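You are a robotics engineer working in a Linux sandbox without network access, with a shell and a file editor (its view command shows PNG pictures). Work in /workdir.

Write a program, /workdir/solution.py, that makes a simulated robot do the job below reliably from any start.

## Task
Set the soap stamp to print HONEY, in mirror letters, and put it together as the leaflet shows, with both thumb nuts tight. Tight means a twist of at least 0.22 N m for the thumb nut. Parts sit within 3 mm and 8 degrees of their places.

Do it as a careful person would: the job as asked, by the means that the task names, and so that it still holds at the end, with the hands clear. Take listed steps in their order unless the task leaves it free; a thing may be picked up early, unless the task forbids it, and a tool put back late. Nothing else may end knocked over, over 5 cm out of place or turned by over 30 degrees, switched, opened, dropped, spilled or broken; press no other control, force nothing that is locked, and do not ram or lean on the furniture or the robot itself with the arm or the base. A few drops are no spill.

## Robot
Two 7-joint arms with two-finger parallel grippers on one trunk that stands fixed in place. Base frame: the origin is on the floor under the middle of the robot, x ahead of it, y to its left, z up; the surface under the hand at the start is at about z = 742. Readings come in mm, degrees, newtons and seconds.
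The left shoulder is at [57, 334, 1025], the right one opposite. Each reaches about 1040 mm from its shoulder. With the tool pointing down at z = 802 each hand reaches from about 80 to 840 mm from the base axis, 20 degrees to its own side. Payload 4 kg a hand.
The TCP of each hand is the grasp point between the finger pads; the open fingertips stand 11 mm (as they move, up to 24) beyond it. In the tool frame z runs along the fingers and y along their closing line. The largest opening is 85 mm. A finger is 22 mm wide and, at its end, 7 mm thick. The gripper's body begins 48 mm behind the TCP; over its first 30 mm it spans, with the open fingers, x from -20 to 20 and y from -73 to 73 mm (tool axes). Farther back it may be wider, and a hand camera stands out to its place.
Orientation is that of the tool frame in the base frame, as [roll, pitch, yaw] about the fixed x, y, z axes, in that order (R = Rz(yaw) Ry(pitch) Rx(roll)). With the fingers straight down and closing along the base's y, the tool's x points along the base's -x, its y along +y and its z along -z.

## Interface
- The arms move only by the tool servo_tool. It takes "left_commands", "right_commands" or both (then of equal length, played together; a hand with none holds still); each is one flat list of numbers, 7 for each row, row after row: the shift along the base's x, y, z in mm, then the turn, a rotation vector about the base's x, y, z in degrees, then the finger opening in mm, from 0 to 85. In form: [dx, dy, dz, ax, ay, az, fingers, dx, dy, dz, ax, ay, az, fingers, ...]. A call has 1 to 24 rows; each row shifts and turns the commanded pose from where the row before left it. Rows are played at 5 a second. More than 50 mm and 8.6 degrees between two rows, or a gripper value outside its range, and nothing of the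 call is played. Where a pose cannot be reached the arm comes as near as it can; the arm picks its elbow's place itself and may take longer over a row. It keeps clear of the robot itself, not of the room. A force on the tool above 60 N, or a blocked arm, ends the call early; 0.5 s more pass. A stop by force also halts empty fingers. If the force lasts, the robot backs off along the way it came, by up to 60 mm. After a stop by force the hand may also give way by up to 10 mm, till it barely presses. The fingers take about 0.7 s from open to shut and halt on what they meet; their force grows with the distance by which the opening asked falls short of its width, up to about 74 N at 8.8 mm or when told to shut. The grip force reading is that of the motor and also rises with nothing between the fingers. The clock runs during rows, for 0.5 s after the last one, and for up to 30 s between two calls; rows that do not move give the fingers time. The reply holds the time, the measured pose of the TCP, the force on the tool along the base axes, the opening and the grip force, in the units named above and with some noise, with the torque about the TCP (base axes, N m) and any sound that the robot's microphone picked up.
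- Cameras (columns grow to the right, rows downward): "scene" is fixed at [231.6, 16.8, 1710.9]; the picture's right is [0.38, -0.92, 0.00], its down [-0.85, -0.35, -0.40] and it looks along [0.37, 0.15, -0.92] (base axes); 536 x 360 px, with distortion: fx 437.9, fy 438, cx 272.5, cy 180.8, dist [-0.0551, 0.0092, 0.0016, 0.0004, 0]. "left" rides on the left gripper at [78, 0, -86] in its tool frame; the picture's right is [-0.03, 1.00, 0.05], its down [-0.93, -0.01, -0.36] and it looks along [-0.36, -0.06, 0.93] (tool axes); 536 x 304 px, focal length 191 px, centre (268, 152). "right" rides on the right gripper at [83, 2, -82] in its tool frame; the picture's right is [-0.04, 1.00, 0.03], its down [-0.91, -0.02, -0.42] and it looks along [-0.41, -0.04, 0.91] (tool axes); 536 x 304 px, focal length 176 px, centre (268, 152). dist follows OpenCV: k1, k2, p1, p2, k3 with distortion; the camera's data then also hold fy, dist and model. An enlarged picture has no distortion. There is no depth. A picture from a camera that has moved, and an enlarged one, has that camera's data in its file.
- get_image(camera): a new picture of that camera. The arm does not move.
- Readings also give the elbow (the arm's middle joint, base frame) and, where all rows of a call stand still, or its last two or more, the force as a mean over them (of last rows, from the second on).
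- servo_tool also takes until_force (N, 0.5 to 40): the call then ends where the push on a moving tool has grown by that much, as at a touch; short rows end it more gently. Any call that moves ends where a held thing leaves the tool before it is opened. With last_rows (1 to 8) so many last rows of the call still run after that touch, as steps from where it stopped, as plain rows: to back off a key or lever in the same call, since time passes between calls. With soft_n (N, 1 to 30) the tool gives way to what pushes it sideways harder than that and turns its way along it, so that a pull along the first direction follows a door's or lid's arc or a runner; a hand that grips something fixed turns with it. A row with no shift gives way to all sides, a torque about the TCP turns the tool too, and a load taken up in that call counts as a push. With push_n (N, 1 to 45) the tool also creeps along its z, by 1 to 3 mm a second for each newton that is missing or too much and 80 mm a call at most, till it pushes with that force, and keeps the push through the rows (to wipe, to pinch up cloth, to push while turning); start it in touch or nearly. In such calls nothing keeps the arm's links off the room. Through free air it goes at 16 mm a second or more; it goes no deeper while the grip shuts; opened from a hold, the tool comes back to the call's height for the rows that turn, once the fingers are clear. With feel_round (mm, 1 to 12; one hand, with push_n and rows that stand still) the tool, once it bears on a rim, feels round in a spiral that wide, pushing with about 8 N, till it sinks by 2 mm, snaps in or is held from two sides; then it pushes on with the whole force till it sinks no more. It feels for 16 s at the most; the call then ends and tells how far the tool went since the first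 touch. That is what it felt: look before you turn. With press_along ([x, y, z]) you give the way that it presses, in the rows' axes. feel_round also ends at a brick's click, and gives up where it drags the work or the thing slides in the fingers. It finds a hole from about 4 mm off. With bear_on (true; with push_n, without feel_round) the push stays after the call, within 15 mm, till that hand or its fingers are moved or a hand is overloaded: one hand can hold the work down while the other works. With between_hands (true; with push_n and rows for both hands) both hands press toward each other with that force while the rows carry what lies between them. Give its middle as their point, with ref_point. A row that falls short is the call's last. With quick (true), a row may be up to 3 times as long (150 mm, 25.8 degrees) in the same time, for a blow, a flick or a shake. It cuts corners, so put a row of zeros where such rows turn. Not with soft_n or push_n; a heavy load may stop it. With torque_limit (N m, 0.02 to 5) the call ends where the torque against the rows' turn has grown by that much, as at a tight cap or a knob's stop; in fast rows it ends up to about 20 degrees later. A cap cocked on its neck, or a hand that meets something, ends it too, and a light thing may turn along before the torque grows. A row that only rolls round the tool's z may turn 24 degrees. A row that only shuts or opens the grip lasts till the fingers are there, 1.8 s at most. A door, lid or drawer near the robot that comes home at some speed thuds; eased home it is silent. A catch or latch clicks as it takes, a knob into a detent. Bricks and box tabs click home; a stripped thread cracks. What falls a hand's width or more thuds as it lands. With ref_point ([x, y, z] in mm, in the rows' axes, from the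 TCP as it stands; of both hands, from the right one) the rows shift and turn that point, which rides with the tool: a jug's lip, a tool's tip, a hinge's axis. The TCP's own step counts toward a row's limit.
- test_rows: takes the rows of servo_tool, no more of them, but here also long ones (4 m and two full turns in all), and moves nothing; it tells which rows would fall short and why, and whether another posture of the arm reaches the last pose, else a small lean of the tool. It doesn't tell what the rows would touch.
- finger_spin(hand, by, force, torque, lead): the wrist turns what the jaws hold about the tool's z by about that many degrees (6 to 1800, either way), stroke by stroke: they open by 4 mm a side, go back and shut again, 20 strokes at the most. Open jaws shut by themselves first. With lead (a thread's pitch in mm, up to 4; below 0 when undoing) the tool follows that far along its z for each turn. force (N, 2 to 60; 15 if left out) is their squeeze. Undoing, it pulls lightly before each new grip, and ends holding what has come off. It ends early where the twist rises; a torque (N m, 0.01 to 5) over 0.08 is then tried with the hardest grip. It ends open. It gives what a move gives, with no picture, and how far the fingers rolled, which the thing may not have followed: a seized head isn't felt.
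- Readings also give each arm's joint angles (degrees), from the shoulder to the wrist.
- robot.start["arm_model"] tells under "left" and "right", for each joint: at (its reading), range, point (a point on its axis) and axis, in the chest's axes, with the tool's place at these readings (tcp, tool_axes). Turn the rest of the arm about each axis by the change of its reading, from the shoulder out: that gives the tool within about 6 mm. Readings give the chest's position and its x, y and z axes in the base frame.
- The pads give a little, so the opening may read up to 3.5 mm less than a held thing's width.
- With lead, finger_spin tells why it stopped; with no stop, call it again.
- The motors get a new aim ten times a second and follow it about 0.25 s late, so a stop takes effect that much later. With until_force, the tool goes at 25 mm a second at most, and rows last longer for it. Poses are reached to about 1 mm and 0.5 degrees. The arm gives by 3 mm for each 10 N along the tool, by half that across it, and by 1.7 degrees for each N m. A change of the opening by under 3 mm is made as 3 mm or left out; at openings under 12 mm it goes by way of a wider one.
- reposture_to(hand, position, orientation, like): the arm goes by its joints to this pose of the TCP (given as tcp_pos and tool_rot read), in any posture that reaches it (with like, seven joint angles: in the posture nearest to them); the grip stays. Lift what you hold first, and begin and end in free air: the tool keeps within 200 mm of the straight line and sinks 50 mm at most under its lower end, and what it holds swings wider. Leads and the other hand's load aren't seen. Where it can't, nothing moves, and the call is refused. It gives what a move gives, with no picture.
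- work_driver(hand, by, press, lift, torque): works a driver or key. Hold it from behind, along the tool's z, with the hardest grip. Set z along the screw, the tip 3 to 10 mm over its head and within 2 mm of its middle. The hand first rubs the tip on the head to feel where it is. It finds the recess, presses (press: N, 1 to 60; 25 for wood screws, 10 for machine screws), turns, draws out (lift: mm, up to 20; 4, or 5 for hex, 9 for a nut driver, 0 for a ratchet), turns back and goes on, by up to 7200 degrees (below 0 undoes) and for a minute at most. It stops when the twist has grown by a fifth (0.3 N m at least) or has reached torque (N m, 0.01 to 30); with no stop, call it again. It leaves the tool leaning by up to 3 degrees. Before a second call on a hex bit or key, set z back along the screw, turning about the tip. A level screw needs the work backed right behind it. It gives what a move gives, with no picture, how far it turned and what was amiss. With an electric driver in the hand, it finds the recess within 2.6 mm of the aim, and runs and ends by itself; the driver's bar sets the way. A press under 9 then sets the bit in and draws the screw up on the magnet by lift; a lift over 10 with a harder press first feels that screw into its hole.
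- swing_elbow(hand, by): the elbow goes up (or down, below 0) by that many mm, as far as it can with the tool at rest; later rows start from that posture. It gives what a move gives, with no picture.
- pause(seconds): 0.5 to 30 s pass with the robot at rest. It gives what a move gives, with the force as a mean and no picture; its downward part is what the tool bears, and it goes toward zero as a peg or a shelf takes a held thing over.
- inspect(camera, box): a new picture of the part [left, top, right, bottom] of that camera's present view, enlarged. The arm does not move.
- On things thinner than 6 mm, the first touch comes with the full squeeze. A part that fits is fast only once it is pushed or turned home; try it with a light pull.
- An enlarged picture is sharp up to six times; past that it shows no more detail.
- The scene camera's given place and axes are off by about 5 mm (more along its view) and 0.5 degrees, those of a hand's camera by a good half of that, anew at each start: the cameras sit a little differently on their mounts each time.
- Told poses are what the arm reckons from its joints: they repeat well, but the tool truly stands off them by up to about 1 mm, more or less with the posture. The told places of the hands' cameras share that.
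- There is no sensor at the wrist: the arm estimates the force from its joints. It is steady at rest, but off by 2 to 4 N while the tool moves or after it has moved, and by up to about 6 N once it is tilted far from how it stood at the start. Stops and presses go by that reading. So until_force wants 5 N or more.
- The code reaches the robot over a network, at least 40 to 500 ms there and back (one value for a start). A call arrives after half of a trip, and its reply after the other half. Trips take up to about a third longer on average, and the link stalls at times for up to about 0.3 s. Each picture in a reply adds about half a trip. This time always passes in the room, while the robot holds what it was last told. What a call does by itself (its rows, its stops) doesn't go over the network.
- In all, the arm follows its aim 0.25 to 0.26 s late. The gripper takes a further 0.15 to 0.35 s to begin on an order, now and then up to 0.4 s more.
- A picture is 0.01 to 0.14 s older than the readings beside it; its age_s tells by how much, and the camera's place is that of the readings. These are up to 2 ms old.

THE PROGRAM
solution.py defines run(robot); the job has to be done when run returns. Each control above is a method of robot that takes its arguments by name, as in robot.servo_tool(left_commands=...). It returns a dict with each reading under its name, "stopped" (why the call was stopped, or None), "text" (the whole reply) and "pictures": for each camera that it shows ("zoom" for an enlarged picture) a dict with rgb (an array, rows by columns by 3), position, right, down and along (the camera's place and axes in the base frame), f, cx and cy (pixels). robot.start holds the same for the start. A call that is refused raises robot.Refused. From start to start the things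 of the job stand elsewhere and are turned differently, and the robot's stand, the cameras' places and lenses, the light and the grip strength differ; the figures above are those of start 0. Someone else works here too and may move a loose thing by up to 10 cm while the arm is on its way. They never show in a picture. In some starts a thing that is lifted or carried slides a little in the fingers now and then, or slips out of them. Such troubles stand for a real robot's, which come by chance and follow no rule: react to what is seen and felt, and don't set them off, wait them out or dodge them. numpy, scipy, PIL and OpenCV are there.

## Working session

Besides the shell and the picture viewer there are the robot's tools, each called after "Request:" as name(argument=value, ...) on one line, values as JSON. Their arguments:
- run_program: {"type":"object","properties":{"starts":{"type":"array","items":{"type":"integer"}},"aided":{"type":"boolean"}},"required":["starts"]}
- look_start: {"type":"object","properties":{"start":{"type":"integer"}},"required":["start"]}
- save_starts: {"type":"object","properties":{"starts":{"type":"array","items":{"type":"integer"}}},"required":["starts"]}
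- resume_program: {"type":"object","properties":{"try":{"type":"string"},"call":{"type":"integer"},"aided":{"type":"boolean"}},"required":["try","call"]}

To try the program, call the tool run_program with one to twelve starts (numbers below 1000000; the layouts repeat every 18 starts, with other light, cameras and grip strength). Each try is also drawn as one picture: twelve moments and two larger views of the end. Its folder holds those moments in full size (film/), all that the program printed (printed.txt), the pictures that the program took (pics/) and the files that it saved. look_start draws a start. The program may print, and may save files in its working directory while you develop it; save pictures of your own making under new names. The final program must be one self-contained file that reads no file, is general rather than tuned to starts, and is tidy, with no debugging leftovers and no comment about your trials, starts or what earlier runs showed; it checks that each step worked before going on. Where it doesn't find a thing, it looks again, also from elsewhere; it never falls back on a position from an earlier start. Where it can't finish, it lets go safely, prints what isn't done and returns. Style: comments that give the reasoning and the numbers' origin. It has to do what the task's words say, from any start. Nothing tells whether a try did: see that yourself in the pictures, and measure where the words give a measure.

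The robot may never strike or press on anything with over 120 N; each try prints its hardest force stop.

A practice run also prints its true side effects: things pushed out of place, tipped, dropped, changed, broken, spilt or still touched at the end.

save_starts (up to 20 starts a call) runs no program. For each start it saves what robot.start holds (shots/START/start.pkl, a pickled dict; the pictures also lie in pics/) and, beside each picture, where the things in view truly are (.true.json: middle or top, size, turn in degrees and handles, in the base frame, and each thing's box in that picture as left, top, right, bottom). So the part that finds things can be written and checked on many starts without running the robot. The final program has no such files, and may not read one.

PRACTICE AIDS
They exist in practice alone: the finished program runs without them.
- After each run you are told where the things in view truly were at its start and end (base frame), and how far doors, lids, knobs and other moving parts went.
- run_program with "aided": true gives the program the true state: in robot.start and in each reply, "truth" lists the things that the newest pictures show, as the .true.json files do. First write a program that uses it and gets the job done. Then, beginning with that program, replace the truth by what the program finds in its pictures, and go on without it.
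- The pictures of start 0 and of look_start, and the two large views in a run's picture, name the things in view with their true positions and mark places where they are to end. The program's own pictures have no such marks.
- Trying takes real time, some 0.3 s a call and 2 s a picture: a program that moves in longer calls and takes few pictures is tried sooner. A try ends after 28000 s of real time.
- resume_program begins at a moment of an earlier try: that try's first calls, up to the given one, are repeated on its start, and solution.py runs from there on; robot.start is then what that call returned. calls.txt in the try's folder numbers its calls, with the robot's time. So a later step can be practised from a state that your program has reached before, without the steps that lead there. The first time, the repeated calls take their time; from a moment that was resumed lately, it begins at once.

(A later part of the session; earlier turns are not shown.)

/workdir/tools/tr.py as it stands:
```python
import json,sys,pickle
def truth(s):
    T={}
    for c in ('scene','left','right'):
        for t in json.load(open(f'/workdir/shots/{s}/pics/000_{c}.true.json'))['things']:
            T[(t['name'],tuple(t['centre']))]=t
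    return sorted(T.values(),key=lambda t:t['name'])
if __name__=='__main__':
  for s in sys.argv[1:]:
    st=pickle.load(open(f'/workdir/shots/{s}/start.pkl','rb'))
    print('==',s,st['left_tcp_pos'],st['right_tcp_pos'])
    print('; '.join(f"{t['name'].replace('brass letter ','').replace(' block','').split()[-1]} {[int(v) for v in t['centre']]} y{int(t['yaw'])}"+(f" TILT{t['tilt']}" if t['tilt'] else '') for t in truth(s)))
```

```bash
cd /workdir && cat src/40_finding.py src/50_arm.py
```

```text
# ---------------------------------------------------------------------------
# Finding the things on the table
# ---------------------------------------------------------------------------

# ups: which of the shape's directions may point up when it lies at rest.
# period: the turn about its own z after which it looks the same.
Kind = collections.namedtuple("Kind", "name period ups")
KINDS = {
    CLAMP: Kind("window clamp", 180, [Z]),
    BLOCK: Kind("letter block", 180, [Z, X, Y, -Z]),
    SPACER: Kind("spacer", 15, [Z, X]),
    GUIDE: Kind("bar guide", 360, [Z, Y, -Y, X, -Z - 0.2 * X]),
    NUT: Kind("thumb nut", 30, [Z, -Z, X + 0.268 * Y, Z + 0.7 * X]),
}
SURE = 0.42  # true matches mostly have a likeness of 0.45 to 0.75, false ones under 0.3
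CHART_X, CHART_Y = np.arange(270, 920, 2), np.arange(-600, 680, 2)  # all of the table that a hand can get at


def named(part):
    return f"{KINDS[part.shape].name} {part.letter or ''}".strip()


@functools.cache
def glyph(letter, turn):
    """The letter's picture at 4 pixels a mm."""
    xs, ys = around(5.5, 0.25), around(7, 0.25)
    apart = from_strokes(letter, grid(xs, ys)).reshape(len(xs), len(ys))
    return np.float32(np.rot90(ramp(apart, 1.7, 0.9), turn // 90))


def read_letter(block, views, others):
    """The block with its letter named and its y axis up that letter; unchanged if no picture shows it clearly."""
    xs, ys = around(6.75, 0.25), around(8.25, 0.25)
    points = carry(block.placing(), grid(xs, ys, [34.7]))
    choices = [(letter, turn) for letter in STROKES for turn in ((0,) if letter in "HON" else (0, 180))]
    total, weight = np.zeros(len(choices)), 0.01
    for view in views:
        facing = unit(view.eye() - points.mean(0)) @ block.T[:3, 2]
        if facing > 0.3 and view.shows(points, others).mean() > 0.9:
            face = sample(view.image, view.project(points).reshape(len(xs), len(ys), 2))[..., 0]
            total += [facing ** 3 * cv2.matchTemplate(face, glyph(*c), cv2.TM_CCOEFF_NORMED).max() for c in choices]
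            weight += facing ** 3
    second, best = np.sort(total / weight)[-2:]
    if best < 0.65 or best - second < 0.12:  # H and N, the most alike, score about 0.2 apart
        return block
    letter, turn = choices[total.argmax()]
    block = block.moved(block.T @ turned(Z * turn))
    block.letter = letter
    return block


def resting(shape, size, up, yaw, spot):
    """The shape with its direction `up` pointing up, its middle over the spot and its lowest corner level with it."""
    thing = Thing(shape, turned(Z * yaw) @ inv(frame((0, 0, 0), X if abs(unit(up) @ Z) > 0.5 else Z, up)), size)
    return thing.moved(pose(spot - np.r_[thing.middle()[:2], thing.corners()[:, 2].min()]) @ thing.T)


def facing(thing, direction, period=180):
    """The thing turned by whole periods, so that its y axis points as nearly as can be in that direction."""
    return max((thing.moved(thing.T @ turned(Z * turn)) for turn in range(0, 360, period)),
               key=lambda other: other.T[:3, 1] @ direction)


def levelled(thing):
    """A fit tilts by up to 4 degrees where a part in fact lies flat."""
    up = max(np.r_[thing.T[:3, :3].T, -thing.T[:3, :3].T], key=lambda axis: axis[2])
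    return nudged(thing, np.r_[0, 0, 0, np.degrees(np.cross(up, Z)), 0]) if angle(up, Z) < 5 else thing


def measure_palette(views, table):
    """The tints of the table (most of what is seen) and of the blue boards (the coldest few percent)."""
    points = grid(CHART_X[40:240:4], CHART_Y[::4], [table])
    warmth, redness = tints(np.vstack([sample(v.image, v.project(points)[None])[0, v.shows(points)] for v in views]))
    return [float(np.percentile(*pick)) for pick in ((warmth, 60), (redness, 60), (warmth, 3))]


def draw_charts(views, height, known=()):
    """Plans of the table at that height, 2 mm a cell: one for each colour, less the known parts, and one of bare wood."""
    points = grid(CHART_X, CHART_Y, [height])
    total, weight = np.zeros((COLOURS, len(points))), np.full(len(points), 0.02)
    for view in views:
        shown = view.shows(points)
        column, row = np.int32(view.project(points[shown]) / 2).T
        steep = unit(view.eye() - points[shown])[:, 2] ** 8  # steep views count most
        colours = view.cues(2)[:COLOURS, row, column] % UNSEEN * view.beside(points[shown], known)
        total[:, shown] += steep * colours / 100
        weight[shown] += steep
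    charts = (total / weight).reshape(COLOURS, len(CHART_X), -1)
    charts[BLUE] = ndimage.grey_closing(charts[BLUE], 35)  # the boards go on under what lies on them
    wood = (charts[NOT_WOOD] < 0.45) & (weight.reshape(len(CHART_X), -1) > 0.06)
    patches = ndimage.label(ndimage.binary_opening(wood, iterations=2))[0]
    top = np.argwhere(patches == 1 + np.bincount(patches.ravel())[1:].argmax())
    top = cv2.fillConvexPoly(np.zeros(wood.shape), cv2.convexHull(np.int32(top[:, ::-1])), 1)
    return charts * top, wood * top


def peaks(chart, apart, least):
    """Cells of the chart's highest spots, highest first."""
    chart = chart.copy()
    while chart.max() > least:
        i, j = np.unravel_index(chart.argmax(), chart.shape)
        yield i, j
        chart[np.hypot(CHART_X[:, None] - CHART_X[i], CHART_Y - CHART_Y[j]) < apart] = 0


def nearest_views(views, point, count):
    return sorted(views, key=lambda v: -v.shows(point + ring(0, 20, 0, 6)).mean() / norm(v.eye() - point) ** 2)[:count]


def best_fit(guesses, views, others, **freedom):
    """Fits each guess and returns the one that the pictures bear out best, with its score set."""
    fitted = [fit(guess, views, others, **freedom) for guess in guesses]
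    for thing in fitted:
        thing.score = likeness(thing, views, others, 1 + thing.shape.radius / 150)[0]
    return max(fitted, key=lambda thing: thing.score)


def taken(spot, others):
    return any(other.hides(spot[None], spot + 400 * Z)[0] for other in others)


def find_large(shape, charts, views, others, sizes, levels):
    """The best match for a large thing, sought where its footprint fits the chart of its colour."""
    chart = charts[GREY if shape is LEAFLET else shape.colours[0]]
    yaws, matches = np.arange(-90, 90, 3), []
    for yaw in yaws:
        corners = carry(turned(Z * yaw), shape.corners)[:, 1::-1] * np.mean(sizes) / 2
        half = int(abs(corners).max()) + 9
        inside = cv2.fillConvexPoly(np.zeros((2 * half + 1,) * 2), cv2.convexHull(np.int32(corners + half + 0.5)), 1)
        rim = cv2.dilate(inside, cv2.getStructuringElement(cv2.MORPH_ELLIPSE, (15, 15))) - inside
        kernel = inside / inside.sum() - 0.7 * rim / rim.sum()
        matches.append(cv2.filter2D(chart, -1, kernel, borderType=cv2.BORDER_REPLICATE))
    shifts = grid(*[around(shape.radius / 4, 4)] * 2, np.subtract(levels, levels[0]))
    best = Thing(shape, pose())
    for i, j in itertools.islice(peaks(np.max(matches, axis=0), 110, 0.01), 5):
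        spot, yaw = np.array([CHART_X[i], CHART_Y[j], levels[0]]), yaws[np.argmax([m[i, j] for m in matches])]
        if taken(spot, [other for other in others if other.shape.colours[0] == shape.colours[0]]):
            continue
        near = nearest_views(views, spot, max(6, int(shape.radius / 23)))
        guesses = [Thing(shape, pose(spot, Z * (yaw + turn)), size) for turn in (-3, 0, 3, 90) for size in sizes]
        thing = best_fit(search(guesses, near, others, 5, shifts)[:3], near, others,
                         reaches=(6, 4, 3, 2, 1.5, 1), size=0.03 * (len(sizes) > 1))
        best = max(best, thing, key=lambda t: t.score)
        if best.score > (SURE if shape.radius < 150 else 0.25):  # nothing else is as large as those
            break
    return best


def spots_of(shape, charts, others, height):
    """Where the charts show a patch of the shape's colours that is not a picture on the leaflet."""
    chart = ndimage.gaussian_filter(charts[np.unique(shape.colours)].sum(0), shape.radius / 8)
    spots = [np.array([CHART_X[i], CHART_Y[j], height]) for i, j in peaks(chart, 8 + 0.7 * shape.radius, 0.35)]
    return [spot for spot in spots if not taken(spot, [other for other in others if other.shape is LEAFLET])]


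def postures(shape, size, ups, spot):
    return [resting(shape, size, up, yaw, spot) for up in ups
            for yaw in range(0, 360 if up[:2].any() else KINDS[shape].period, 15)]


def identify(guesses, views, others):
    """The best fit of the guesses. A letter that reads clearly bears a block out, however deep it stands in a slot."""
    near = nearest_views(views, guesses[0].middle(), 4)
    part = levelled(best_fit(guesses, near, others, tilt=5))
    read = read_letter(part, views, others) if part.shape is BLOCK else part
    read.score += 0.15 * (read is not part)
    return read


def match_lying(shape, size, spot, views, others):
    """The best match for a part that lies flat about that spot of the table, or on a board there."""
    step, reach = 1 + shape.radius / 25, 4 + 0.4 * shape.radius
    levels = [0, 8, 16] if any(other.gap(spot + 10 * Z) < 20 for other in others) else [0, 8]
    shifts = grid(around(reach, step), around(reach, step), np.multiply(levels, size))
    guesses = postures(shape, size, KINDS[shape].ups, spot)
    return identify(search(guesses, nearest_views(views, spot, 3), [], step, shifts)[:4], views, others)


def match_leaning(shape, size, spot, views, others):
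    """The best match for a part that has its middle about the spot and is turned any way at all."""
    step, reach = 1.5 + shape.radius / 20, 4 + 0.3 * shape.radius
    ups = [up for up in grid(*[around(2, 1)] * 3) if abs(up).max() == 2 and heading(up) % 360 < KINDS[shape].period]
    guesses = [guess.moved(pose(spot - guess.middle()) @ guess.T) for guess in postures(shape, size, ups, spot)]
    near = nearest_views(views, spot, 3)
    guesses = search(guesses, near, [], step, grid(around(reach, step), around(reach, step), around(10, step)))
    for turn, count in ((8, 12), (4, 4)):
        step *= 0.75
        guesses = [nudged(guess, np.r_[0, 0, 0, change, 0]) for guess in guesses[:count]
                   for change in grid(*[around(turn, turn)] * 3)]
        guesses = search(guesses, near, others, step, grid(*[around(2 * step, step)] * 3))
    return identify(guesses[:4], views, others)


def find_parts(wanted, needed, expected, views, fixed, size, table):
    """The loose parts; wanted counts them by shape.

    They are sought where they are expected, then lying flat anywhere, and
    those of the shape that is needed next also leaning on something.
    """
    def missing(shape):
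        return wanted[shape] > sum(part.shape is shape for part in found)

    def known():
        return [thing for thing in fixed + found if thing.shape.radius < 50]

    def accept(least):
        for part in sorted(matches, key=lambda t: -t.score):
            rivals = [] if part.shape is CLAMP else known()
            if part.score > least and missing(part.shape) and all(other.gap(part.middle()) > 3 for other in rivals):
                found.append(part)

    found, matches = [], [identify([part], views, fixed) for part in expected]
    accept(SURE)
    for shape in filter(missing, wanted):
        charts, others = draw_charts(views, table + 16, known())[0], fixed + found
        if shape is CLAMP:
            matches.append(find_large(CLAMP, charts, views, others, [size], table + np.array([0, 8, 20]) * size))
        else:
            matches += [match_lying(shape, size, spot, views, others) for spot in spots_of(shape, charts, others, table)]
        accept(SURE)
    for height in table + np.array([16, 36, 56]):
        if missing(needed):
            for spot in spots_of(needed, draw_charts(views, height, known())[0], fixed, height)[:4]:
                if missing(needed):
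                    matches.append(match_leaning(needed, size, spot, views, fixed + found))
                    accept(SURE)
    accept(0.15)
    return found


# ---------------------------------------------------------------------------
# One arm, with its gripper and camera
# ---------------------------------------------------------------------------

PICTURE = np.array([536, 304])


class Setback(Exception):
    """Something is not as expected; the table has to be looked over again."""


class Arm:
    LIMITS = np.array([165, 120, 165, 140, 165, 113, 163])  # the joints' ranges, less some room for corrections
    SWIVELS = (15, -10, 40)  # how far the elbow may lean outward, best first

    def __init__(self, robot, name):
        self.robot, self.name = robot, name
        self.side = 1 if name == "left" else -1
        model = robot.start["arm_model"][name]
        joint = np.array(model["point"])
        self.shoulder = np.r_[joint[0, :2], joint[1, 2]] + robot.start["chest position"]
        self.links = norm(np.diff([*joint[1::2], model["tcp"]], axis=0), axis=1)
        self.note(robot.start)
        picture = robot.start["pictures"][name]
        self.focal = picture["f"]
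        self.mount = inv(self.T) @ frame(picture["position"], picture["right"], picture["along"])
        self.palette = (0.3, 0.1, -0.4)  # light wood and blue, until they are measured
        self.wall = 560 if name == "left" else np.inf  # the table's left end is against a wall; measured later
        self.opening = 85
        self.held = None  # the part in the fingers, posed in the tool's frame
        self.as_taken = None  # that part before it was lifted, and a view of it then

    def note(self, reply):
        self.T = pose(reply[self.name + "_tcp_pos"])
        self.T[:3, :3] = Rotation.from_euler("xyz", reply[self.name + "_tool_rot"], degrees=True).as_matrix()
        self.width = reply[self.name + "_gripper_width"]
        self.joints = np.array(reply[self.name + "_joint angles"])
        self.force = np.array(reply[self.name + "_wrist_force"])
        return reply

    def call(self, control, **arguments):
        try:
            reply = self.note(getattr(self.robot, control)(**arguments))
        except self.robot.Refused as refusal:
            raise Setback(f"the {self.name} arm refuses a move: {refusal}") from refusal
        if self.held and self.width < self.opening + 2:
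            lost, self.held = self.held, None
            raise Setback(f"the {named(lost)} has slipped out of the fingers")
        return reply

    def forward(self, joints):
        """The tool's pose for these joint angles. The right arm is the left one's mirror image."""
        T = mirror = np.diag([1, self.side, 1, 1])
        for axis, turn, link in zip((-Z, Y, Z, Y, Z, Y, Z), joints, (0, 0, *self.links[:2], 0, 0, self.links[2])):
            T = T @ turned(axis * turn) @ pose(Z * link)
        return pose(self.shoulder) @ T @ turned(Z * 180) @ mirror

    def solve(self, poses, swivel):
        """Joint angles for an array of tool poses, and how many degrees they keep from the nearest limit."""
        def axes(z):
            return np.stack([np.cross(hinge, unit(z)), hinge, unit(z)], -1)

        def euler(R):
            return [np.arctan2(R[..., 1, 2], R[..., 0, 2]), np.arccos(np.clip(R[..., 2, 2], -1, 1)),
                    np.arctan2(R[..., 2, 1], -R[..., 2, 0])]

        upper, fore, hand = self.links
        mirror = np.diag([1, self.side, 1])
        tool = mirror @ poses[..., :3, :3] @ mirror * [-1, -1, 1]
        wrist = (poses[..., :3, 3] - self.shoulder) @ mirror - hand * tool[..., 2]
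        span = norm(wrist, axis=-1, keepdims=True)
        along = (span ** 2 + upper ** 2 - fore ** 2) / (2 * span)
        outward = unit(np.cross(Z, wrist))
        lean = np.cross(unit(wrist), outward) * np.cos(np.radians(swivel)) + outward * np.sin(np.radians(swivel))
        elbow = unit(wrist) * along + lean * np.sqrt(np.maximum(upper ** 2 - along ** 2, 1))
        hinge = unit(np.cross(elbow, wrist))
        bend = np.arccos((unit(elbow) * unit(wrist - elbow)).sum(-1))
        angles = [*euler(axes(elbow)), bend, *euler(axes(wrist - elbow).swapaxes(-1, -2) @ tool)]
        joints = np.degrees(np.stack(angles, -1)) * [-1, 1, 1, 1, 1, 1, 1]
        # The elbow is to stay a little bent, and the wrist clear of the trunk, the shoulder's axis and the wall.
        outermost = np.maximum(np.maximum(elbow, wrist)[..., 1] + self.shoulder[1] + 60, poses[..., 1, 3] + 105)
        spare = [(self.LIMITS - abs(joints)).min(-1), joints[..., 3] - 14, (wrist[..., 0] - 240) / 3,
                 (norm(wrist[..., :2], axis=-1) - 360) / 3, (self.wall - outermost) / 3]
        return joints, np.min(spare, axis=0)

    def posture(self, poses, onward):
        """The best joint angles for poses from which the tool is to go straight onward, and their room to spare."""
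        options = [(*self.solve(poses, swivel), self.solve(onward, swivel)[1]) for swivel in self.SWIVELS]
        joints = np.array([option[0] for option in options])
        spare = np.array([np.minimum(np.minimum(*option[1:]), 15) for option in options])
        return np.choose(spare.argmax(0)[..., None], joints), spare.max(0)

    def expect(self, T):
        if norm(step_between(self.T, T)) > 8:
            raise Setback(f"the {self.name} hand did not get to where it was sent")

    def swing(self, T, joints):
        turn = Rotation.from_matrix(T[:3, :3]).as_euler("xyz", degrees=True)
        self.call("reposture_to", hand=self.name, position=T[:3, 3].tolist(), orientation=turn.tolist(),
                  like=joints.tolist())
        self.expect(T)

    def play(self, steps, **options):
        rows = [float(value) for step in steps for value in (*step, self.opening)]
        return self.call("servo_tool", **{self.name + "_commands": rows}, **options)

    def steps_to(self, T, pace):
        step = step_between(self.T, T)
        count = int(np.clip(np.ceil(max(norm(step[:3]) / pace, norm(step[3:]) / 5)), 1, 24))
        return [step / count] * count

    def move(self, T, pace=12):
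        """Goes straight to T, by up to pace mm a row. After a push the first move falls short by what the arm gave."""
        for tolerance in (2, 5):
            if norm(step_between(self.T, T)) > tolerance and self.play(self.steps_to(T, pace))["stopped"]:
                break
        self.expect(T)

    def settle(self, T):
        """Goes to T as exactly as can be. Very short moves come out twice as long as asked."""
        self.move(T, 6)
        for _ in range(4):
            if norm(step_between(self.T, T)[:2]) > 0.35:
                self.play([step_between(self.T, T) / 2])

    def lower(self, T, force):
        """Goes down to T in stages that set the course right, and stops at a touch. Returns how far it fell short."""
        for height, pace in ((20, 3), (6, 2.5), (0, 1.5)):
            if self.T[2, 3] > T[2, 3] + 1.3 * height:
                if self.play(self.steps_to(raised(T, height), pace), until_force=force)["stopped"]:
                    break
        return self.T[2, 3] - T[2, 3]

    def grip(self, opening):
        self.opening = float(np.clip(opening, 0, 85))
        self.play([np.zeros(6)] * 2)

    def hold(self, part, grasp, others):
        """Notes how the part sits between the shut fingers: these have squared it, and a picture tells the rest."""
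        held = part.moved(pose(carry(inv(self.T), (part.T @ grasp.T)[:3, 3]) * (1 - Y)) @ inv(grasp.T))
        view = self.look(part.corners(), 5)
        x = adjust(lambda x: [(view, view.camera(), part.moved(view.tool @ nudged(held, x).T))],
                   np.array([1, 0.2, 0, 0, 1, 0, 0]), (1, 0.7, 0.5, 0.4), others)
        self.held = nudged(held, x)
        self.as_taken = self.held, view

    def load(self):
        return self.held.moved(self.T @ self.held.T)

    def look_past_load(self, points):
        """A view of the points that also shows whether the load has slid."""
        view = self.look(np.r_[self.load().corners(), points], 5)
        self.held = follow_slide(*self.as_taken, view)
        view.hand.append(self.load())
        return view

    def rest(self):
        self.call("pause", seconds=0.5)

    def picture(self, corner, columns, rows):
        """A view pieced together from tiles that are enlarged four times."""
        tile = PICTURE // 4
        tiles = [[self.robot.inspect(camera=self.name, box=(corner + tile * [[i, j], [i + 1, j + 1]]).ravel().tolist())
                  ["pictures"]["zoom"] for i in range(columns)] for j in range(rows)]
        first = tiles[0][0]
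        return View(self, join_tiles([[t["rgb"] for t in row] for row in tiles]), first["f"], (first["cx"], first["cy"]))

    def look(self, points, margin=0):
        """A view that takes in the points and so many mm round them."""
        self.rest()
        rays = carry(inv(self.T @ self.mount), points)
        scale = self.focal / np.maximum(rays[:, 2:], 10)
        low = np.clip(((rays[:, :2] - margin) * scale).min(0) + PICTURE / 2, 0, PICTURE)
        high = np.clip(((rays[:, :2] + margin) * scale).max(0) + PICTURE / 2, 0, PICTURE)
        count = np.maximum(1, np.ceil((high - low) / (PICTURE // 4))).astype(int)
        size = count * PICTURE // 4
        return self.picture(np.clip((low + high - size) / 2, 0, PICTURE - size).astype(int), *count)

    def find_own_camera(self):
        """Corrects the camera's told place, which is some mm off, by the finger pads; returns the views taken."""
        views = []
        for opening in (85, 50, 20):
            self.grip(opening)
            views.append(self.look(np.vstack([pad.corners() for pad in fingers(PAD, self.T, opening)])))
            views[-1].hand = []
        self.grip(85)
        shifts = grid(around(8, 1), around(8, 1), around(14, 2))
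        edges = sum(view.evidence(pad, [], shifts @ camera[:3, :3].T, 0.7)[0, 0]
                    for view, camera, pad in pad_sights(views, np.zeros(6)))
        self.mount = self.mount @ pose(-shifts[edges.argmax()])
        x = adjust(lambda x: pad_sights(views, x), np.array([1, 1, 2, 0.2, 0.2, 0.2]), (1, 0.7, 0.5, 0.3))
        self.mount = self.mount @ pose(x[:3], x[3:])
        return views


def pad_sights(views, x):
    return [(v, v.camera() @ pose(x[:3], x[3:]), pad) for v in views for pad in fingers(PAD, v.tool, v.opening)]
```

```bash
cd /workdir && cat dev/hooks.py dev/off.py dev/sv.py dev/w5.py mk.sh; ls runs/015_start8
```

```text
# ---- development hooks (never in the final program)
import pickle as _pk, time as _tm, traceback as _tb, sys as _sys
np.set_printoptions(precision=2,suppress=True,linewidth=200)
class _Rec:
    def __init__(s,robot):
        s.r=robot;s.start=robot.start;s.Refused=robot.Refused;s.log=[];s.t=0;s.n=0;s.truth=robot.start.get('truth')
    def __getattr__(s,name):
        def f(**k):
            try: r=getattr(s.r,name)(**k)
            except s.Refused as e: _say('REFUSED',name,k,e);raise
            s.n+=1;s.t=r.get('t',s.t);s.last=r
            if name!='inspect': s.log.append((s.n,name,k,dict(r,pictures=None)))
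            extra=' | '.join(l for l in r['text'].split('\n') if l and not l.startswith(('t:','left_','right_','chest','stopped','left joints allow','right joints allow')))
            if name not in('inspect','get_image') and (r.get('stopped') or extra): _say('  reply',name,{a:b for a,b in k.items() if 'commands' not in a and a not in('position','orientation','like')},(r.get('stopped') or '').replace('the force on the tool changed by as much as was asked','force').split('; the commanded')[0],'|',extra[:300])
            return r
        return f
_LOGF=open('log.txt','w');_VF=open('views.pkl','wb');_B=[];_NV=[0]
def _say(*a): print('[%d %.0f v%d]'%(_R.n,_R.t,_NV[0]-1),*a,file=_LOGF,flush=True)
_SN={v:k for k,v in list(globals().items()) if isinstance(v,Shape)}
def _nm(t): return t.letter or _SN[t.shape].lower()
def _ds(t): return '%s %s y%.1f t%.1f s%.2f'%(_nm(t),t.middle().round(1),heading(t.T[:,0]),angle(t.T[:3,2],Z),t.score)
def _pt(t): return t and (_SN[t.shape],t.T,t.size,t.letter,t.score)
def _wrap(owner,name,after=None,before=None):
    g=globals();f=g[name] if owner is None else getattr(owner,name)
    def w(*a,**k):
        b=before(*a,**k) if before else None
        r=f(*a,**k)
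        if after: after(b if before else r,*a,**k)
        return r
    if owner is None: g[name]=w
    else: setattr(owner,name,w)
def _view(r,v,arm,rgb,focal,centre):
    b=_B[0];_NV[0]+=1
    _pk.dump(dict(n=_R.n,arm=arm.name,T=arm.T,width=arm.width,mount=arm.mount,palette=arm.palette,held=_pt(arm.held),things=[_pt(t) for t in b.things()],mounted=len(b.mounted),table=b.table,
      rgb=cv2.imencode('.jpg',np.clip(rgb[...,::-1],0,255).astype(np.uint8),[cv2.IMWRITE_JPEG_QUALITY,98,cv2.IMWRITE_JPEG_SAMPLING_FACTOR,cv2.IMWRITE_JPEG_SAMPLING_FACTOR_444])[1],focal=focal,centre=centre,
      where=[f.name for f in _tb.extract_stack() if f.name not in('w','_view','picture','look','run','<module>')][-3:]),_VF);_VF.flush()
_wrap(View,'__init__',_view)
_wrap(Bench,'__init__',lambda r,b,*a:_B.append(b))
_wrap(Bench,'take_stock',lambda r,b,*a:_say('STOCK table %.1f size %.3f wall %.0f\n   '%(b.table,b.base.size,b.arms[0].wall),'\n    '.join(_ds(t) for t in [b.base]+b.fixtures+b.loose)))
_wrap(None,'plan_transfer',lambda r,*a,**k:_say('PLAN',r.arm.name,_ds(r.part),'->',_ds(r.target),'w%.1f'%r.grasp.width,'tilt %.0f/%.0f'%tuple(angle((t.T@r.grasp.T)[:3,2],-Z) for t in (r.part,r.target)),'tip',carry(r.grasp.T,Z*fingertip(r.grasp.width)).round(1),'final' if r.final else ''))
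_wrap(Arm,'hold',lambda r,a,p,g,*_:_say('  HOLD w%.1f/%.1f'%(a.width,g.width),'off',(a.held.middle()-p.moved(inv(g.T)).middle()).round(1),'r%.1f'%step_between(inv(g.T),a.held.T)[4]))
_wrap(None,'follow_slide',lambda r,p,*a:(norm(step_between(p.T,r.T))>.01) and _say('  SLIDE',(r.middle()-p.middle())[[0,2]].round(1),'r%.1f'%step_between(p.T,r.T)[4]))
_wrap(Bench,'refit_base',lambda b,j,*a:_say('  BASE d',step_between(b.T,j.base.T)[[0,1,5]].round(1)),lambda j,*a:j.base)
_wrap(Job,'examine',lambda T,j,a,p,*_:_say('  SEEN',_ds(p),'d',step_between(T,p.T)[[0,1,5]].round(1)),lambda j,a,p,*_:p.T)
_wrap(Job,'sits',lambda r,j,p,s:norm(p.middle()-j.seated(s).middle())<12 and _say('  SITS',r,(p.middle()-j.seated(s).middle()).round(1)))
_wrap(Arm,'lower',lambda r,a,T,f:(f!=8 or r>1) and _say('  LOWER %d short %.1f'%(f,r-{12:4,6:3}.get(f,0)),step_between(T,a.T)[:2].round(1),'F',a.force))
def _lk(r,t,*a):
    w=_sys._getframe(2).f_code.co_name
    if (w=='examine' and r[0]<.36) or (w=='sight_base' and r[0]<.25) or w=='take_stock': _say('  LOW',w,_nm(t),r)
_wrap(None,'likeness',_lk)
_wrap(Bench,'match_stamp',lambda r,*a:_sys._getframe(2).f_code.co_name=='sight_base' and (r[0]<.7 or norm(r[1])>1.5) and _say('  STAMP %.2f'%r[0],r[1]))
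_wrap(Bench,'seek_base',lambda b,j,*a:_say('  SEEK d',step_between(b.T,j.base.T)[[0,1,5]].round(1)),lambda j,*a:j.base)
_wrap(None,'match_leaning',lambda r,s,z,p,*a:_say('  LEANING',p,_ds(r)))
_wrap(Bench,'room_on_way',lambda r,b,a,w:(r<8 or len(w)>1) and _say('  WAY',len(w),'%.1f'%r))
import resource as _rs
_print=print
def print(*a,**k):
    _print(*a,**k)
    if 'file' not in k: _say('PRINT',*a)
_run=run
def run(robot):
    global _R
    _R=_Rec(robot);t0=_tm.time()
    try: _run(_R)
    except BaseException: _say(_tb.format_exc());raise
    finally:
        _say('END real %.0f cpu %.0f mem %.0f'%(_tm.time()-t0,_tm.process_time(),_rs.getrusage(0).ru_maxrss/1024))
        _pk.dump((dict(robot.start,pictures={c:dict(p,rgb=None) for c,p in robot.start['pictures'].items()}),_R.log),open('rec.pkl','wb'))
import sys,glob,pickle,time,types
sys.path.insert(0,'/workdir/tools')
from mont import mont
from tr import truth
for f in sorted(glob.glob('/workdir/src/*.py')): exec(compile(open(f).read(),f,'exec'))
np.set_printoptions(precision=2,suppress=True,linewidth=170)
def load(d):
    s=int(d.split('start')[1]);st=pickle.load(open(f'/workdir/shots/{s}/start.pkl','rb'));A={};V=[]
    for h in ('left','right'):
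        p=st['pictures'][h];T=pose(st[h+'_tcp_pos']);T[:3,:3]=Rotation.from_euler('xyz',st[h+'_tool_rot'],degrees=True).as_matrix()
        A[h]=types.SimpleNamespace(name=h,mount=inv(T)@frame(p['position'],p['right'],p['along']))
    for c in pickle.load(open(d+'/log.pkl','rb')):
        a=A[c['hand']];a.T=pose(c['p']);a.T[:3,:3]=c['R'];a.width=c['w']
        rgb=cv2.imdecode(c['rgb'],1)[...,::-1]
        tiles=[np.hsplit(r,rgb.shape[1]//536) for r in np.vsplit(rgb,rgb.shape[0]//304)]
        v=View(a,join_tiles(tiles),c['f'],(c['cx'],c['cy']));v.tag=c['tag'];V.append(v)
    return s,A,V
SH={'block':BLOCK,'spacer':SPACER,'guide':GUIDE,'nut':NUT,'clamp':CLAMP,'base':BASE}
def true_things(tr):
    out=[];s=[t for t in tr if 'base' in t['name']][0]['size'][0]/200
    for t in tr:
        k=t['name'].split()[-1];sh=SH.get(k) or (TYPE_BOARD if 'type' in t['name'] else FITTINGS_BOARD)
        th=Thing(sh,pose(t['centre'],Z*t['yaw'])@pose(-sh.middle*s),s);th.name=t['name'];th.tilt=t['tilt']
        if k=='block': th.letter=t['name'].split()[2].upper()
        out.append(th)
    return out
def bgr(v): return np.clip(np.exp(v.image)-20,0,255).astype(np.uint8)[...,::-1].copy()
def crop(v,things,others=(),px=300,margin=1.25):
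    th=things[0];c=v.project(th.middle());r=th.shape.radius*th.size*margin*v.focal/carry(inv(v.camera()),th.middle())[2];k=px/2/r
    im=cv2.warpAffine(bgr(v),np.array([[k,0,px/2-k*c[0]],[0,k,px/2-k*c[1]]]),(px,px),flags=cv2.INTER_CUBIC)
    for th in things:
        p=v.outline(th)[0];p=p[v.shows(carry(th.placing(),p),others)]
        for u in np.round((v.project(carry(th.placing(),p))-c)*k+px/2).astype(int):
            if (u>=0).all() and (u<px-1).all(): im[u[1]:u[1]+2,u[0]:u[0]+2]=(0,255,0)
    return im
RUNS=sorted(glob.glob('/workdir/runs/00[78]_*'),key=lambda d:int(d.split('start')[1]))
def loadgt(d):
    s,A,V=load(d);M,R=pickle.load(open('/workdir/dev/gt.pkl','rb'))[s];TT=[]
    for h in A: A[h].mount=M[h]
    for n,T,sz in R:
        k=n.split()[-1];t=Thing(SH.get(k) or (TYPE_BOARD if 'type' in n else FITTINGS_BOARD),T,sz);t.name=n;TT.append(t)
        if k=='block': t.letter=n.split()[2].upper()
    return s,A,V,TT

def th(p):
    if not p: return None
    t=Thing(globals()[p[0]],p[1],p[2]);t.letter,t.score=p[3:];return t
def rawviews(run):
    f=open(f'/workdir/runs/{run}/views.pkl','rb');out=[]
    while True:
        try: out.append(pickle.load(f))
        except Exception: return out
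def mkview(c):
    a=types.SimpleNamespace(name=c['arm'],T=c['T'],width=c['width'],mount=c['mount'],palette=c['palette'],held=th(c['held']))
    v=View(a,np.float32(cv2.imdecode(c['rgb'],1)[...,::-1]),c['focal'],c['centre'])
    v.things=[th(p) for p in c['things']];v.held=a.held;v.load=a.held and [a.held.moved(a.T@a.held.T)];v.where=c['where'];v.n=c['n'];v.table=c['table'];v.mounted=c['mounted']
    return v
def label(im,s): cv2.putText(im,str(s),(4,16),0,.5,(0,255,255),1);return im
SN={v:k for k,v in list(globals().items()) if isinstance(v,Shape)}
def ds(t): return '%s %s y%.1f t%.1f s%.2f'%(t.letter or SN[t.shape].lower(),t.middle().round(1),heading(t.T[:,0]),angle(t.T[:3,2],Z),t.score)
exec(open('/workdir/dev/off.py').read())
def surveys(run):
    """(index of first view, raw views, raw view after) of each survey"""
    R=rawviews(run);out=[];i=0
    while i<len(R):
        if R[i]['where'][-1]=='photograph':
            out.append((i,R[i:i+12],R[i+12] if i+12<len(R) else None));i+=12
        else: i+=1
    return [o for o in out if len(o[1])==12],R
def bench_for(run,k,S=None):
    S,R=S or surveys(run);i,raw,after=S[k]
    V=[mkview(c) for c in raw];A={}
    for v in V:
        a=A.setdefault(v.arm.name,v.arm);v.arm=a
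        a.mount=([c['mount'] for c in R if c['arm']==a.name])[-1]
    b=Job.__new__(Job);b.arms=[A['left'],A['right']];c=raw[0] if raw[0]['things'] else after
    T=[th(p) for p in c['things']];b.table=c['table'];b.base=T[0];b.origin=b.base.T[:3,3];m=c['mounted']
    b.mounted=[t.moved(inv(b.base.T)@t.T) for t in T[1:1+m]];b.fixtures=[t for t in T[1+m:] if t.shape not in KINDS and k];b.loose=[t for t in T[1+m:] if t.shape in KINDS and k]
    b.walls=[]
    for a in b.arms: a.palette=measure_palette([v for v in V if v.arm is a],b.table)
    return b,V
exec(open('/workdir/dev/sv.py').read())
import resource
_ml=match_leaning
def match_leaning(*a):
    t=time.time();r=_ml(*a);print('   leaning',a[2],ds(r),'%.0fs'%(time.time()-t));return r
for a in sys.argv[1:]:
    run,k=a.split(':');b,V=bench_for(run,int(k));t=time.time();b0=b.base
    b.arms[0].wall=0
    b.take_stock(V,[],SEATS[len(b.mounted)].shape)
    print(a,'%.0fs'%(time.time()-t),'mem %.0f'%(resource.getrusage(0).ru_maxrss/1024),'base d',step_between(b0.T,b.base.T)[[0,1,5]])
    for t in b.fixtures+b.loose: print('  ',ds(t))
    del V,b
#!/bin/bash
cd /workdir; cat src/*.py "$@" dev/hooks.py > solution.py; python -c "import ast;ast.parse(open('solution.py').read())"
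calls.txt
film
film.png
log.txt
printed.txt
rec.pkl
solution.py
views.pkl
```

```bash
cd /workdir && grep -v "reply\|SITS\|BASE d" runs/015_start8/log.txt | cut -c1-170 | head -130
```

```text
[166 95 v17]   LEANING [712.    10.   755.66] block [713.2  11.5 741.5] y-47.8 t12.9 s0.15
[166 95 v17]   LEANING [608.   378.   755.66] K [610.9 379.7 757. ] y-91.1 t0.0 s0.44
[166 95 v17] STOCK table 739.7 size 0.940 wall 610
    base [617.5 147.5 767.9] y-31.2 t0.0 s0.00
    leaflet [957.7 122.6 879.9] y-1.0 t0.0 s0.26
    type_board [651.7 359.  742.8] y-91.0 t0.0 s0.47
    fittings_board [ 650.6 -142.5  748.2] y-73.7 t0.0 s0.25
    guide [621.4 -78.4 746.4] y40.5 t0.0 s0.43
    nut [ 575.1 -263.8  744.4] y2.5 t5.1 s0.56
    nut [598.6   4.1 745.9] y-6.0 t0.0 s0.42
    Y [768.9 350.  754.7] y-125.9 t0.0 s0.66
    O [759.6 400.  755.3] y20.0 t0.0 s0.59
    E [574.5 369.9 762.1] y2.9 t0.0 s0.58
    L [608.4 341.2 762.7] y89.1 t0.0 s0.53
    block [751.  330.9 745.3] y19.6 t90.0 s0.51
    H [689.4 396.4 762.3] y88.7 t0.0 s0.44
    K [610.9 379.7 757. ] y-91.1 t0.0 s0.44
    guide [ 636.8 -164.5  749.3] y89.1 t0.0 s0.39
    clamp [ 701.5 -118.7  754.4] y-83.1 t0.0 s0.38
    spacer [ 555.7 -112.8  743.1] y-0.2 t5.6 s0.36
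    spacer [712.4   9.3 743.6] y0.7 t0.0 s0.32
[166 95 v17] PLAN left Y [768.9 350.  754.7] y-125.9 t0.0 s0.66 -> Y [593.4 162.1 767.7] y-31.2 t0.0 s0.00 w15.0 tilt 7/7 tip [-5.2 -0.  21.5] final
[173 140 v19]   SEEN Y [769.1 350.8 754.7] y-126.0 t0.0 s0.53 d [ 0.2  0.8 -0.1]
[180 150 v20]   HOLD w15.2/15.0 off [-0.2  0.   0.4] r-0.1
[187 162 v21]   SLIDE [-0.1 -0.1] r-0.6
[193 165 v22]   SLIDE [-0.1 -0. ] r-0.3
[196 170 v22]   LOWER 12 short -0.4 [-0.1  0.2] F [-3.4  1.1  5.1]
[205 179 v24]   SEEN Y [593.1 162.7 767.7] y-30.8 t0.0 s0.64 d [0.2 0.1 0.3]
[205 179 v24] PLAN left E [574.5 369.9 762.1] y2.9 t0.0 s0.58 -> E [605.  155.2 767.7] y-31.2 t0.0 s0.00 w15.0 tilt 0/0 tip [ 4.7  0.  20.9] final
[209 184 v25]   LOW examine E [0.34]
[212 186 v26]   LOW examine E [0.29]
[212 186 v26]   SEEN E [574.  370.  762.1] y2.3 t0.0 s0.33 d [-0.5  0.2 -0.6]
[219 196 v27]   HOLD w14.8/15.0 off [-0.5  0.   1. ] r-1.4
[226 202 v28]   SLIDE [-0.1 -0.5] r-1.9
[233 207 v29]   SLIDE [-0.1 -0. ] r-0.3
[236 212 v29]   LOWER 12 short -0.9 [-0.1  0.3] F [-4.4  0.7  2.8]
[245 223 v31]   SEEN E [605.4 155.4 767.7] y-31.1 t0.0 s0.63 d [ 0.4 -0.2  0.1]
[245 223 v31] PLAN left block [751.  330.9 745.3] y19.6 t90.0 s0.51 -> block [450.    0.  746.2] y0.0 t90.0 s0.51 w20.7 tilt 0/0 tip [-2.8  0.  15. ] 
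[252 232 v33]   SEEN block [750.9 331.3 745.3] y19.5 t90.0 s0.43 d [-0.   0.4 -0.1]
[256 239 v33]   LOWER 8 short 1.1 [0.1 0.3] F [-1.5 -1.5  0.9]
[259 242 v34]   HOLD w20.7/20.7 off [ 0.4 -0.  -0.1] r0.4
[265 250 v35]   SLIDE [-0.   0.2] r0.3
[271 260 v35]   LOWER 6 short -0.5 [ 0.7 -0.4] F [-1.9  0.1  3.5]
[279 268 v37]   SEEN block [451.1  -0.4 746.2] y90.1 t90.0 s0.44 d [0.2 0.1 0.4]
[279 268 v37] PLAN left block [451.1  -0.4 746.2] y90.1 t90.0 s0.44 -> block [450.    0.  756.1] y30.0 t0.0 s0.44 w20.7 tilt 30/60 tip [ 0.8  0.  15.5] final
[286 276 v39]   SEEN N [451.2  -0.6 746.2] y90.3 t90.0 s0.51 d [ 0.1 -0.2  0.1]
[286 276 v39] PLAN left N [451.2  -0.6 746.2] y90.3 t90.0 s0.51 -> N [450.    0.  756.1] y60.0 t0.0 s0.51 w20.7 tilt 30/60 tip [ 0.8  0.  15.5] 
[293 283 v41]   SEEN N [451.1  -0.3 746.2] y90.2 t90.0 s0.48 d [-0.1  0.2 -0. ]
[300 294 v42]   HOLD w20.7/20.7 off [ 0.3  0.  -0.7] r0.8
[306 306 v43]   SLIDE [0. 0.] r0.0
[310 315 v43]   LOWER 6 short 0.2 [0.3 0.3] F [ 1.6 -1.7  0.4]
[318 323 v45]   SEEN N [450.3   0.5 756.1] y59.8 t0.0 s0.49 d [ 0.1  0.3 -0.1]
[318 323 v45] PLAN left N [450.3   0.5 756.1] y59.8 t0.0 s0.49 -> N [617.2 147.9 767.7] y148.8 t0.0 s0.00 w15.0 tilt 0/0 tip [-4.7  0.  20.9] final
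[325 333 v47]   SEEN N [450.8   0.2 756.1] y59.8 t0.0 s0.50 d [ 0.5 -0.4  0. ]
[332 343 v48]   HOLD w15.2/15.0 off [-0.1  0.   0. ] r-0.3
[339 352 v49]   SLIDE [ 0.  -0.2] r-0.6
[345 355 v50]   SLIDE [ 0.1 -0.2] r-0.3
[348 360 v50]   LOWER 12 short 0.8 [ 0.3 -0.1] F [-1.7 -1.2  8.6]
[357 369 v52]   SEEN N [617.2 148.  767.7] y148.6 t0.0 s0.60 d [-0.3  0.3 -0.3]
[357 369 v52] PLAN left O [759.6 400.  755.3] y20.0 t0.0 s0.59 -> O [629.3 140.5 767.7] y-31.2 t0.0 s0.00 w15.0 tilt 7/7 tip [ 5.2  0.  21.5] final
[364 377 v54]   SEEN O [759.5 400.1 755.3] y19.8 t0.0 s0.50 d [-0.2  0.1 -0.2]
[371 387 v55]   HOLD w14.8/15.0 off [-0.5  0.1 -0.3] r-0.1
[378 394 v56]   SLIDE [-0.  -0.2] r-0.9
[386 402 v57]   LOWER 12 short 0.2 [ 0.6 -0.1] F [-3.2  0.   5.4]
[395 411 v59]   SEEN O [629.7 140.5 767.7] y-31.0 t0.0 s0.64 d [-0.3 -0.   0.1]
[395 411 v59] PLAN left H [689.4 396.4 762.3] y88.7 t0.0 s0.44 -> H [641.2 133.2 767.7] y148.8 t0.0 s0.00 w15.0 tilt 0/0 tip [-4.7  0.  20.9] final
[402 422 v61]   SEEN H [689.3 396.9 762.3] y89.0 t0.0 s0.43 d [-0.   0.5  0.3]
[409 432 v62]   HOLD w14.8/15.0 off [-0.4  0.2 -0.1] r0.3
[416 442 v63]   SLIDE [ 0.  -0.2] r-0.6
[424 450 v64]   LOWER 12 short -0.5 [ 0.4 -0.3] F [-2.7 -1.8  6.2]
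[433 459 v66]   SEEN H [641.8 133.4 767.7] y149.2 t0.0 s0.65 d [0.4 0.2 0.2]
[433 459 v66] PRINT Looking again: no hand can take the spacer to its place.
[570 556 v78]   SEEK d [ 0.5 -0.7  0. ]
[570 556 v78]   LEANING [ 556.   -110.    755.66] spacer [ 554.9 -114.   754. ] y-28.4 t169.2 s0.24
[570 556 v78]   LEANING [582.   218.   755.66] spacer [580.4 223.7 770.3] y70.1 t74.4 s0.12
[570 556 v78]   LEANING [612.   376.   755.66] spacer [606.4 378.6 761.4] y-4.0 t90.0 s0.25
[570 556 v78]   LEANING [642.   182.   755.66] spacer [633.5 181.3 749.6] y72.4 t101.9 s0.08
[570 556 v78]   LEANING [668.   172.   775.66] spacer [666.  174.4 778.6] y70.3 t105.5 s0.10
[570 556 v78]   LEANING [ 296.   -240.    775.66] spacer [ 302.1 -238.1  790.3] y-14.0 t53.7 s0.19
[570 556 v78]   LEANING [562.   232.   775.66] spacer [556.  232.5 785.6] y17.2 t80.1 s0.09
[570 556 v78]   LEANING [646.   186.   775.66] spacer [645.  185.  771.6] y75.0 t75.1 s0.08
[570 556 v78]   LEANING [ 306.   -118.    795.66] spacer [ 310.9 -115.5  807.7] y6.7 t56.7 s0.25
[570 556 v78]   LEANING [ 306.   -100.    795.66] spacer [ 308.4 -104.9  803.8] y-8.8 t56.6 s0.20
[570 556 v78]   LEANING [ 310.   -242.    795.66] spacer [ 313.4 -244.5  805.8] y-12.1 t53.8 s0.23
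[570 556 v78]   LEANING [306.   216.   795.66] spacer [307.  217.3 804.2] y-10.3 t124.8 s0.22
[570 556 v78] STOCK table 739.7 size 0.940 wall 610
    base [617.5 147.3 767.9] y-31.1 t0.0 s0.34
    leaflet [959.3 122.2 878.1] y-1.1 t0.0 s0.25
    type_board [652.  359.4 743.4] y-91.0 t0.0 s0.46
    fittings_board [ 650.5 -142.4  747.6] y-73.7 t0.0 s0.34
    spacer [712.    9.4 744.7] y1.2 t0.0 s0.59
    L [608.5 341.3 762.3] y89.4 t0.0 s0.54
    guide [ 638.3 -164.3  748.2] y89.8 t0.0 s0.51
    nut [ 573.7 -264.6  746.6] y10.1 t0.0 s0.45
    guide [621.5 -78.3 747.2] y40.6 t0.0 s0.40
    clamp [ 700.3 -118.6  756. ] y-82.8 t0.0 s0.40
    nut [598.5   3.8 745.3] y21.7 t0.0 s0.36
    spacer [ 555.8 -112.5  743.2] y-0.2 t6.4 s0.33
    K [608.6 380.2 762.3] y-80.4 t0.0 s0.30
[570 556 v78] PLAN left spacer [712.    9.4 744.7] y136.2 t0.0 s0.59 -> spacer [558.  183.3 764.6] y148.9 t0.0 s0.00 w18.8 tilt 15/15 tip [-5.1  0.   6.5] final
[577 595 v80]   SEEN spacer [711.7  10.1 744.7] y136.2 t0.0 s0.72 d [-0.2  0.7 -0. ]
[584 606 v81]   HOLD w18.7/18.8 off [ 0.5  0.  -0.1] r0.5
[592 614 v82]   SLIDE [-0.4  0.2] r-2.2
[599 617 v83]   SLIDE [-0.3  0.2] r-1.9
[603 624 v83]   LOWER 12 short 0.3 [ 0.  -0.5] F [-1.5 -2.2  4.7]
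[612 634 v85]   SEEN spacer [557.6 183.4 764.6] y151.0 t0.0 s0.65 d [0.2 0.3 2.1]
[612 634 v85] PRINT Looking again: no hand can take the spacer to its place.
[749 729 v97]   SEEK d [ 0.4 -0.4 -0. ]
[749 729 v97]   LEANING [ 558.   -116.    755.66] spacer [ 556.1 -112.9  743.4] y33.4 t167.4 s0.36
[749 729 v97]   LEANING [608.   378.   755.66] spacer [611.7 378.8 761.6] y-170.1 t87.8 s0.31
[749 729 v97]   LEANING [568.   228.   755.66] spacer [567.  232.2 769.2] y45.4 t109.3 s0.12
[749 729 v97]   LEANING [284.   -84.   755.66] spacer [283.2 -81.8 758.9] y13.5 t52.8 s0.24
[749 729 v97]   LEANING [574.   232.   775.66] spacer [576.9 231.5 782.2] y73.1 t109.4 s0.18
[749 729 v97]   LEANING [590.   222.   775.66] spacer [576.9 231.5 782.5] y73.2 t109.0 s0.18
[749 729 v97]   LEANING [ 302.   -198.    775.66] spacer [ 301.9 -198.2  783.8] y159.8 t89.9 s0.21
[749 729 v97]   LEANING [300.   -82.   775.66] spacer [290.9 -81.9 767.8] y15.9 t56.0 s0.16
[749 729 v97]   LEANING [570.   242.   795.66] spacer [576.  236.3 793.1] y68.2 t108.9 s0.19
[749 729 v97]   LEANING [ 320.   -196.    795.66] spacer [ 319.8 -205.   803.8] y160.1 t90.2 s0.21
[749 729 v97]   LEANING [586.   232.   795.66] spacer [577.5 231.3 779.9] y74.2 t108.1 s0.14
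[749 729 v97]   LEANING [318.   -52.   795.66] spacer [322.5 -55.  807. ] y-12.8 t129.2 s0.21
[749 729 v97] STOCK table 739.7 size 0.940 wall 612
    base [617.3 147.2 767.9] y-31.2 t0.0 s0.35
    leaflet [957.9 122.3 879.7] y-1.1 t0.0 s0.29
    type_board [650.8 358.9 744.8] y-90.9 t0.0 s0.51
    fittings_board [ 651.9 -142.6  743.4] y-73.8 t0.0 s0.24
    L [608.1 340.9 762.2] y88.6 t0.0 s0.52
    clamp [ 701.4 -118.2  753. ] y-82.5 t0.0 s0.44
    guide [621.7 -78.6 745.8] y40.4 t5.9 s0.44
    nut [ 573.8 -264.8  747.1] y12.1 t0.0 s0.43
    guide [ 636.1 -165.1  750.3] y89.0 t0.0 s0.48
```

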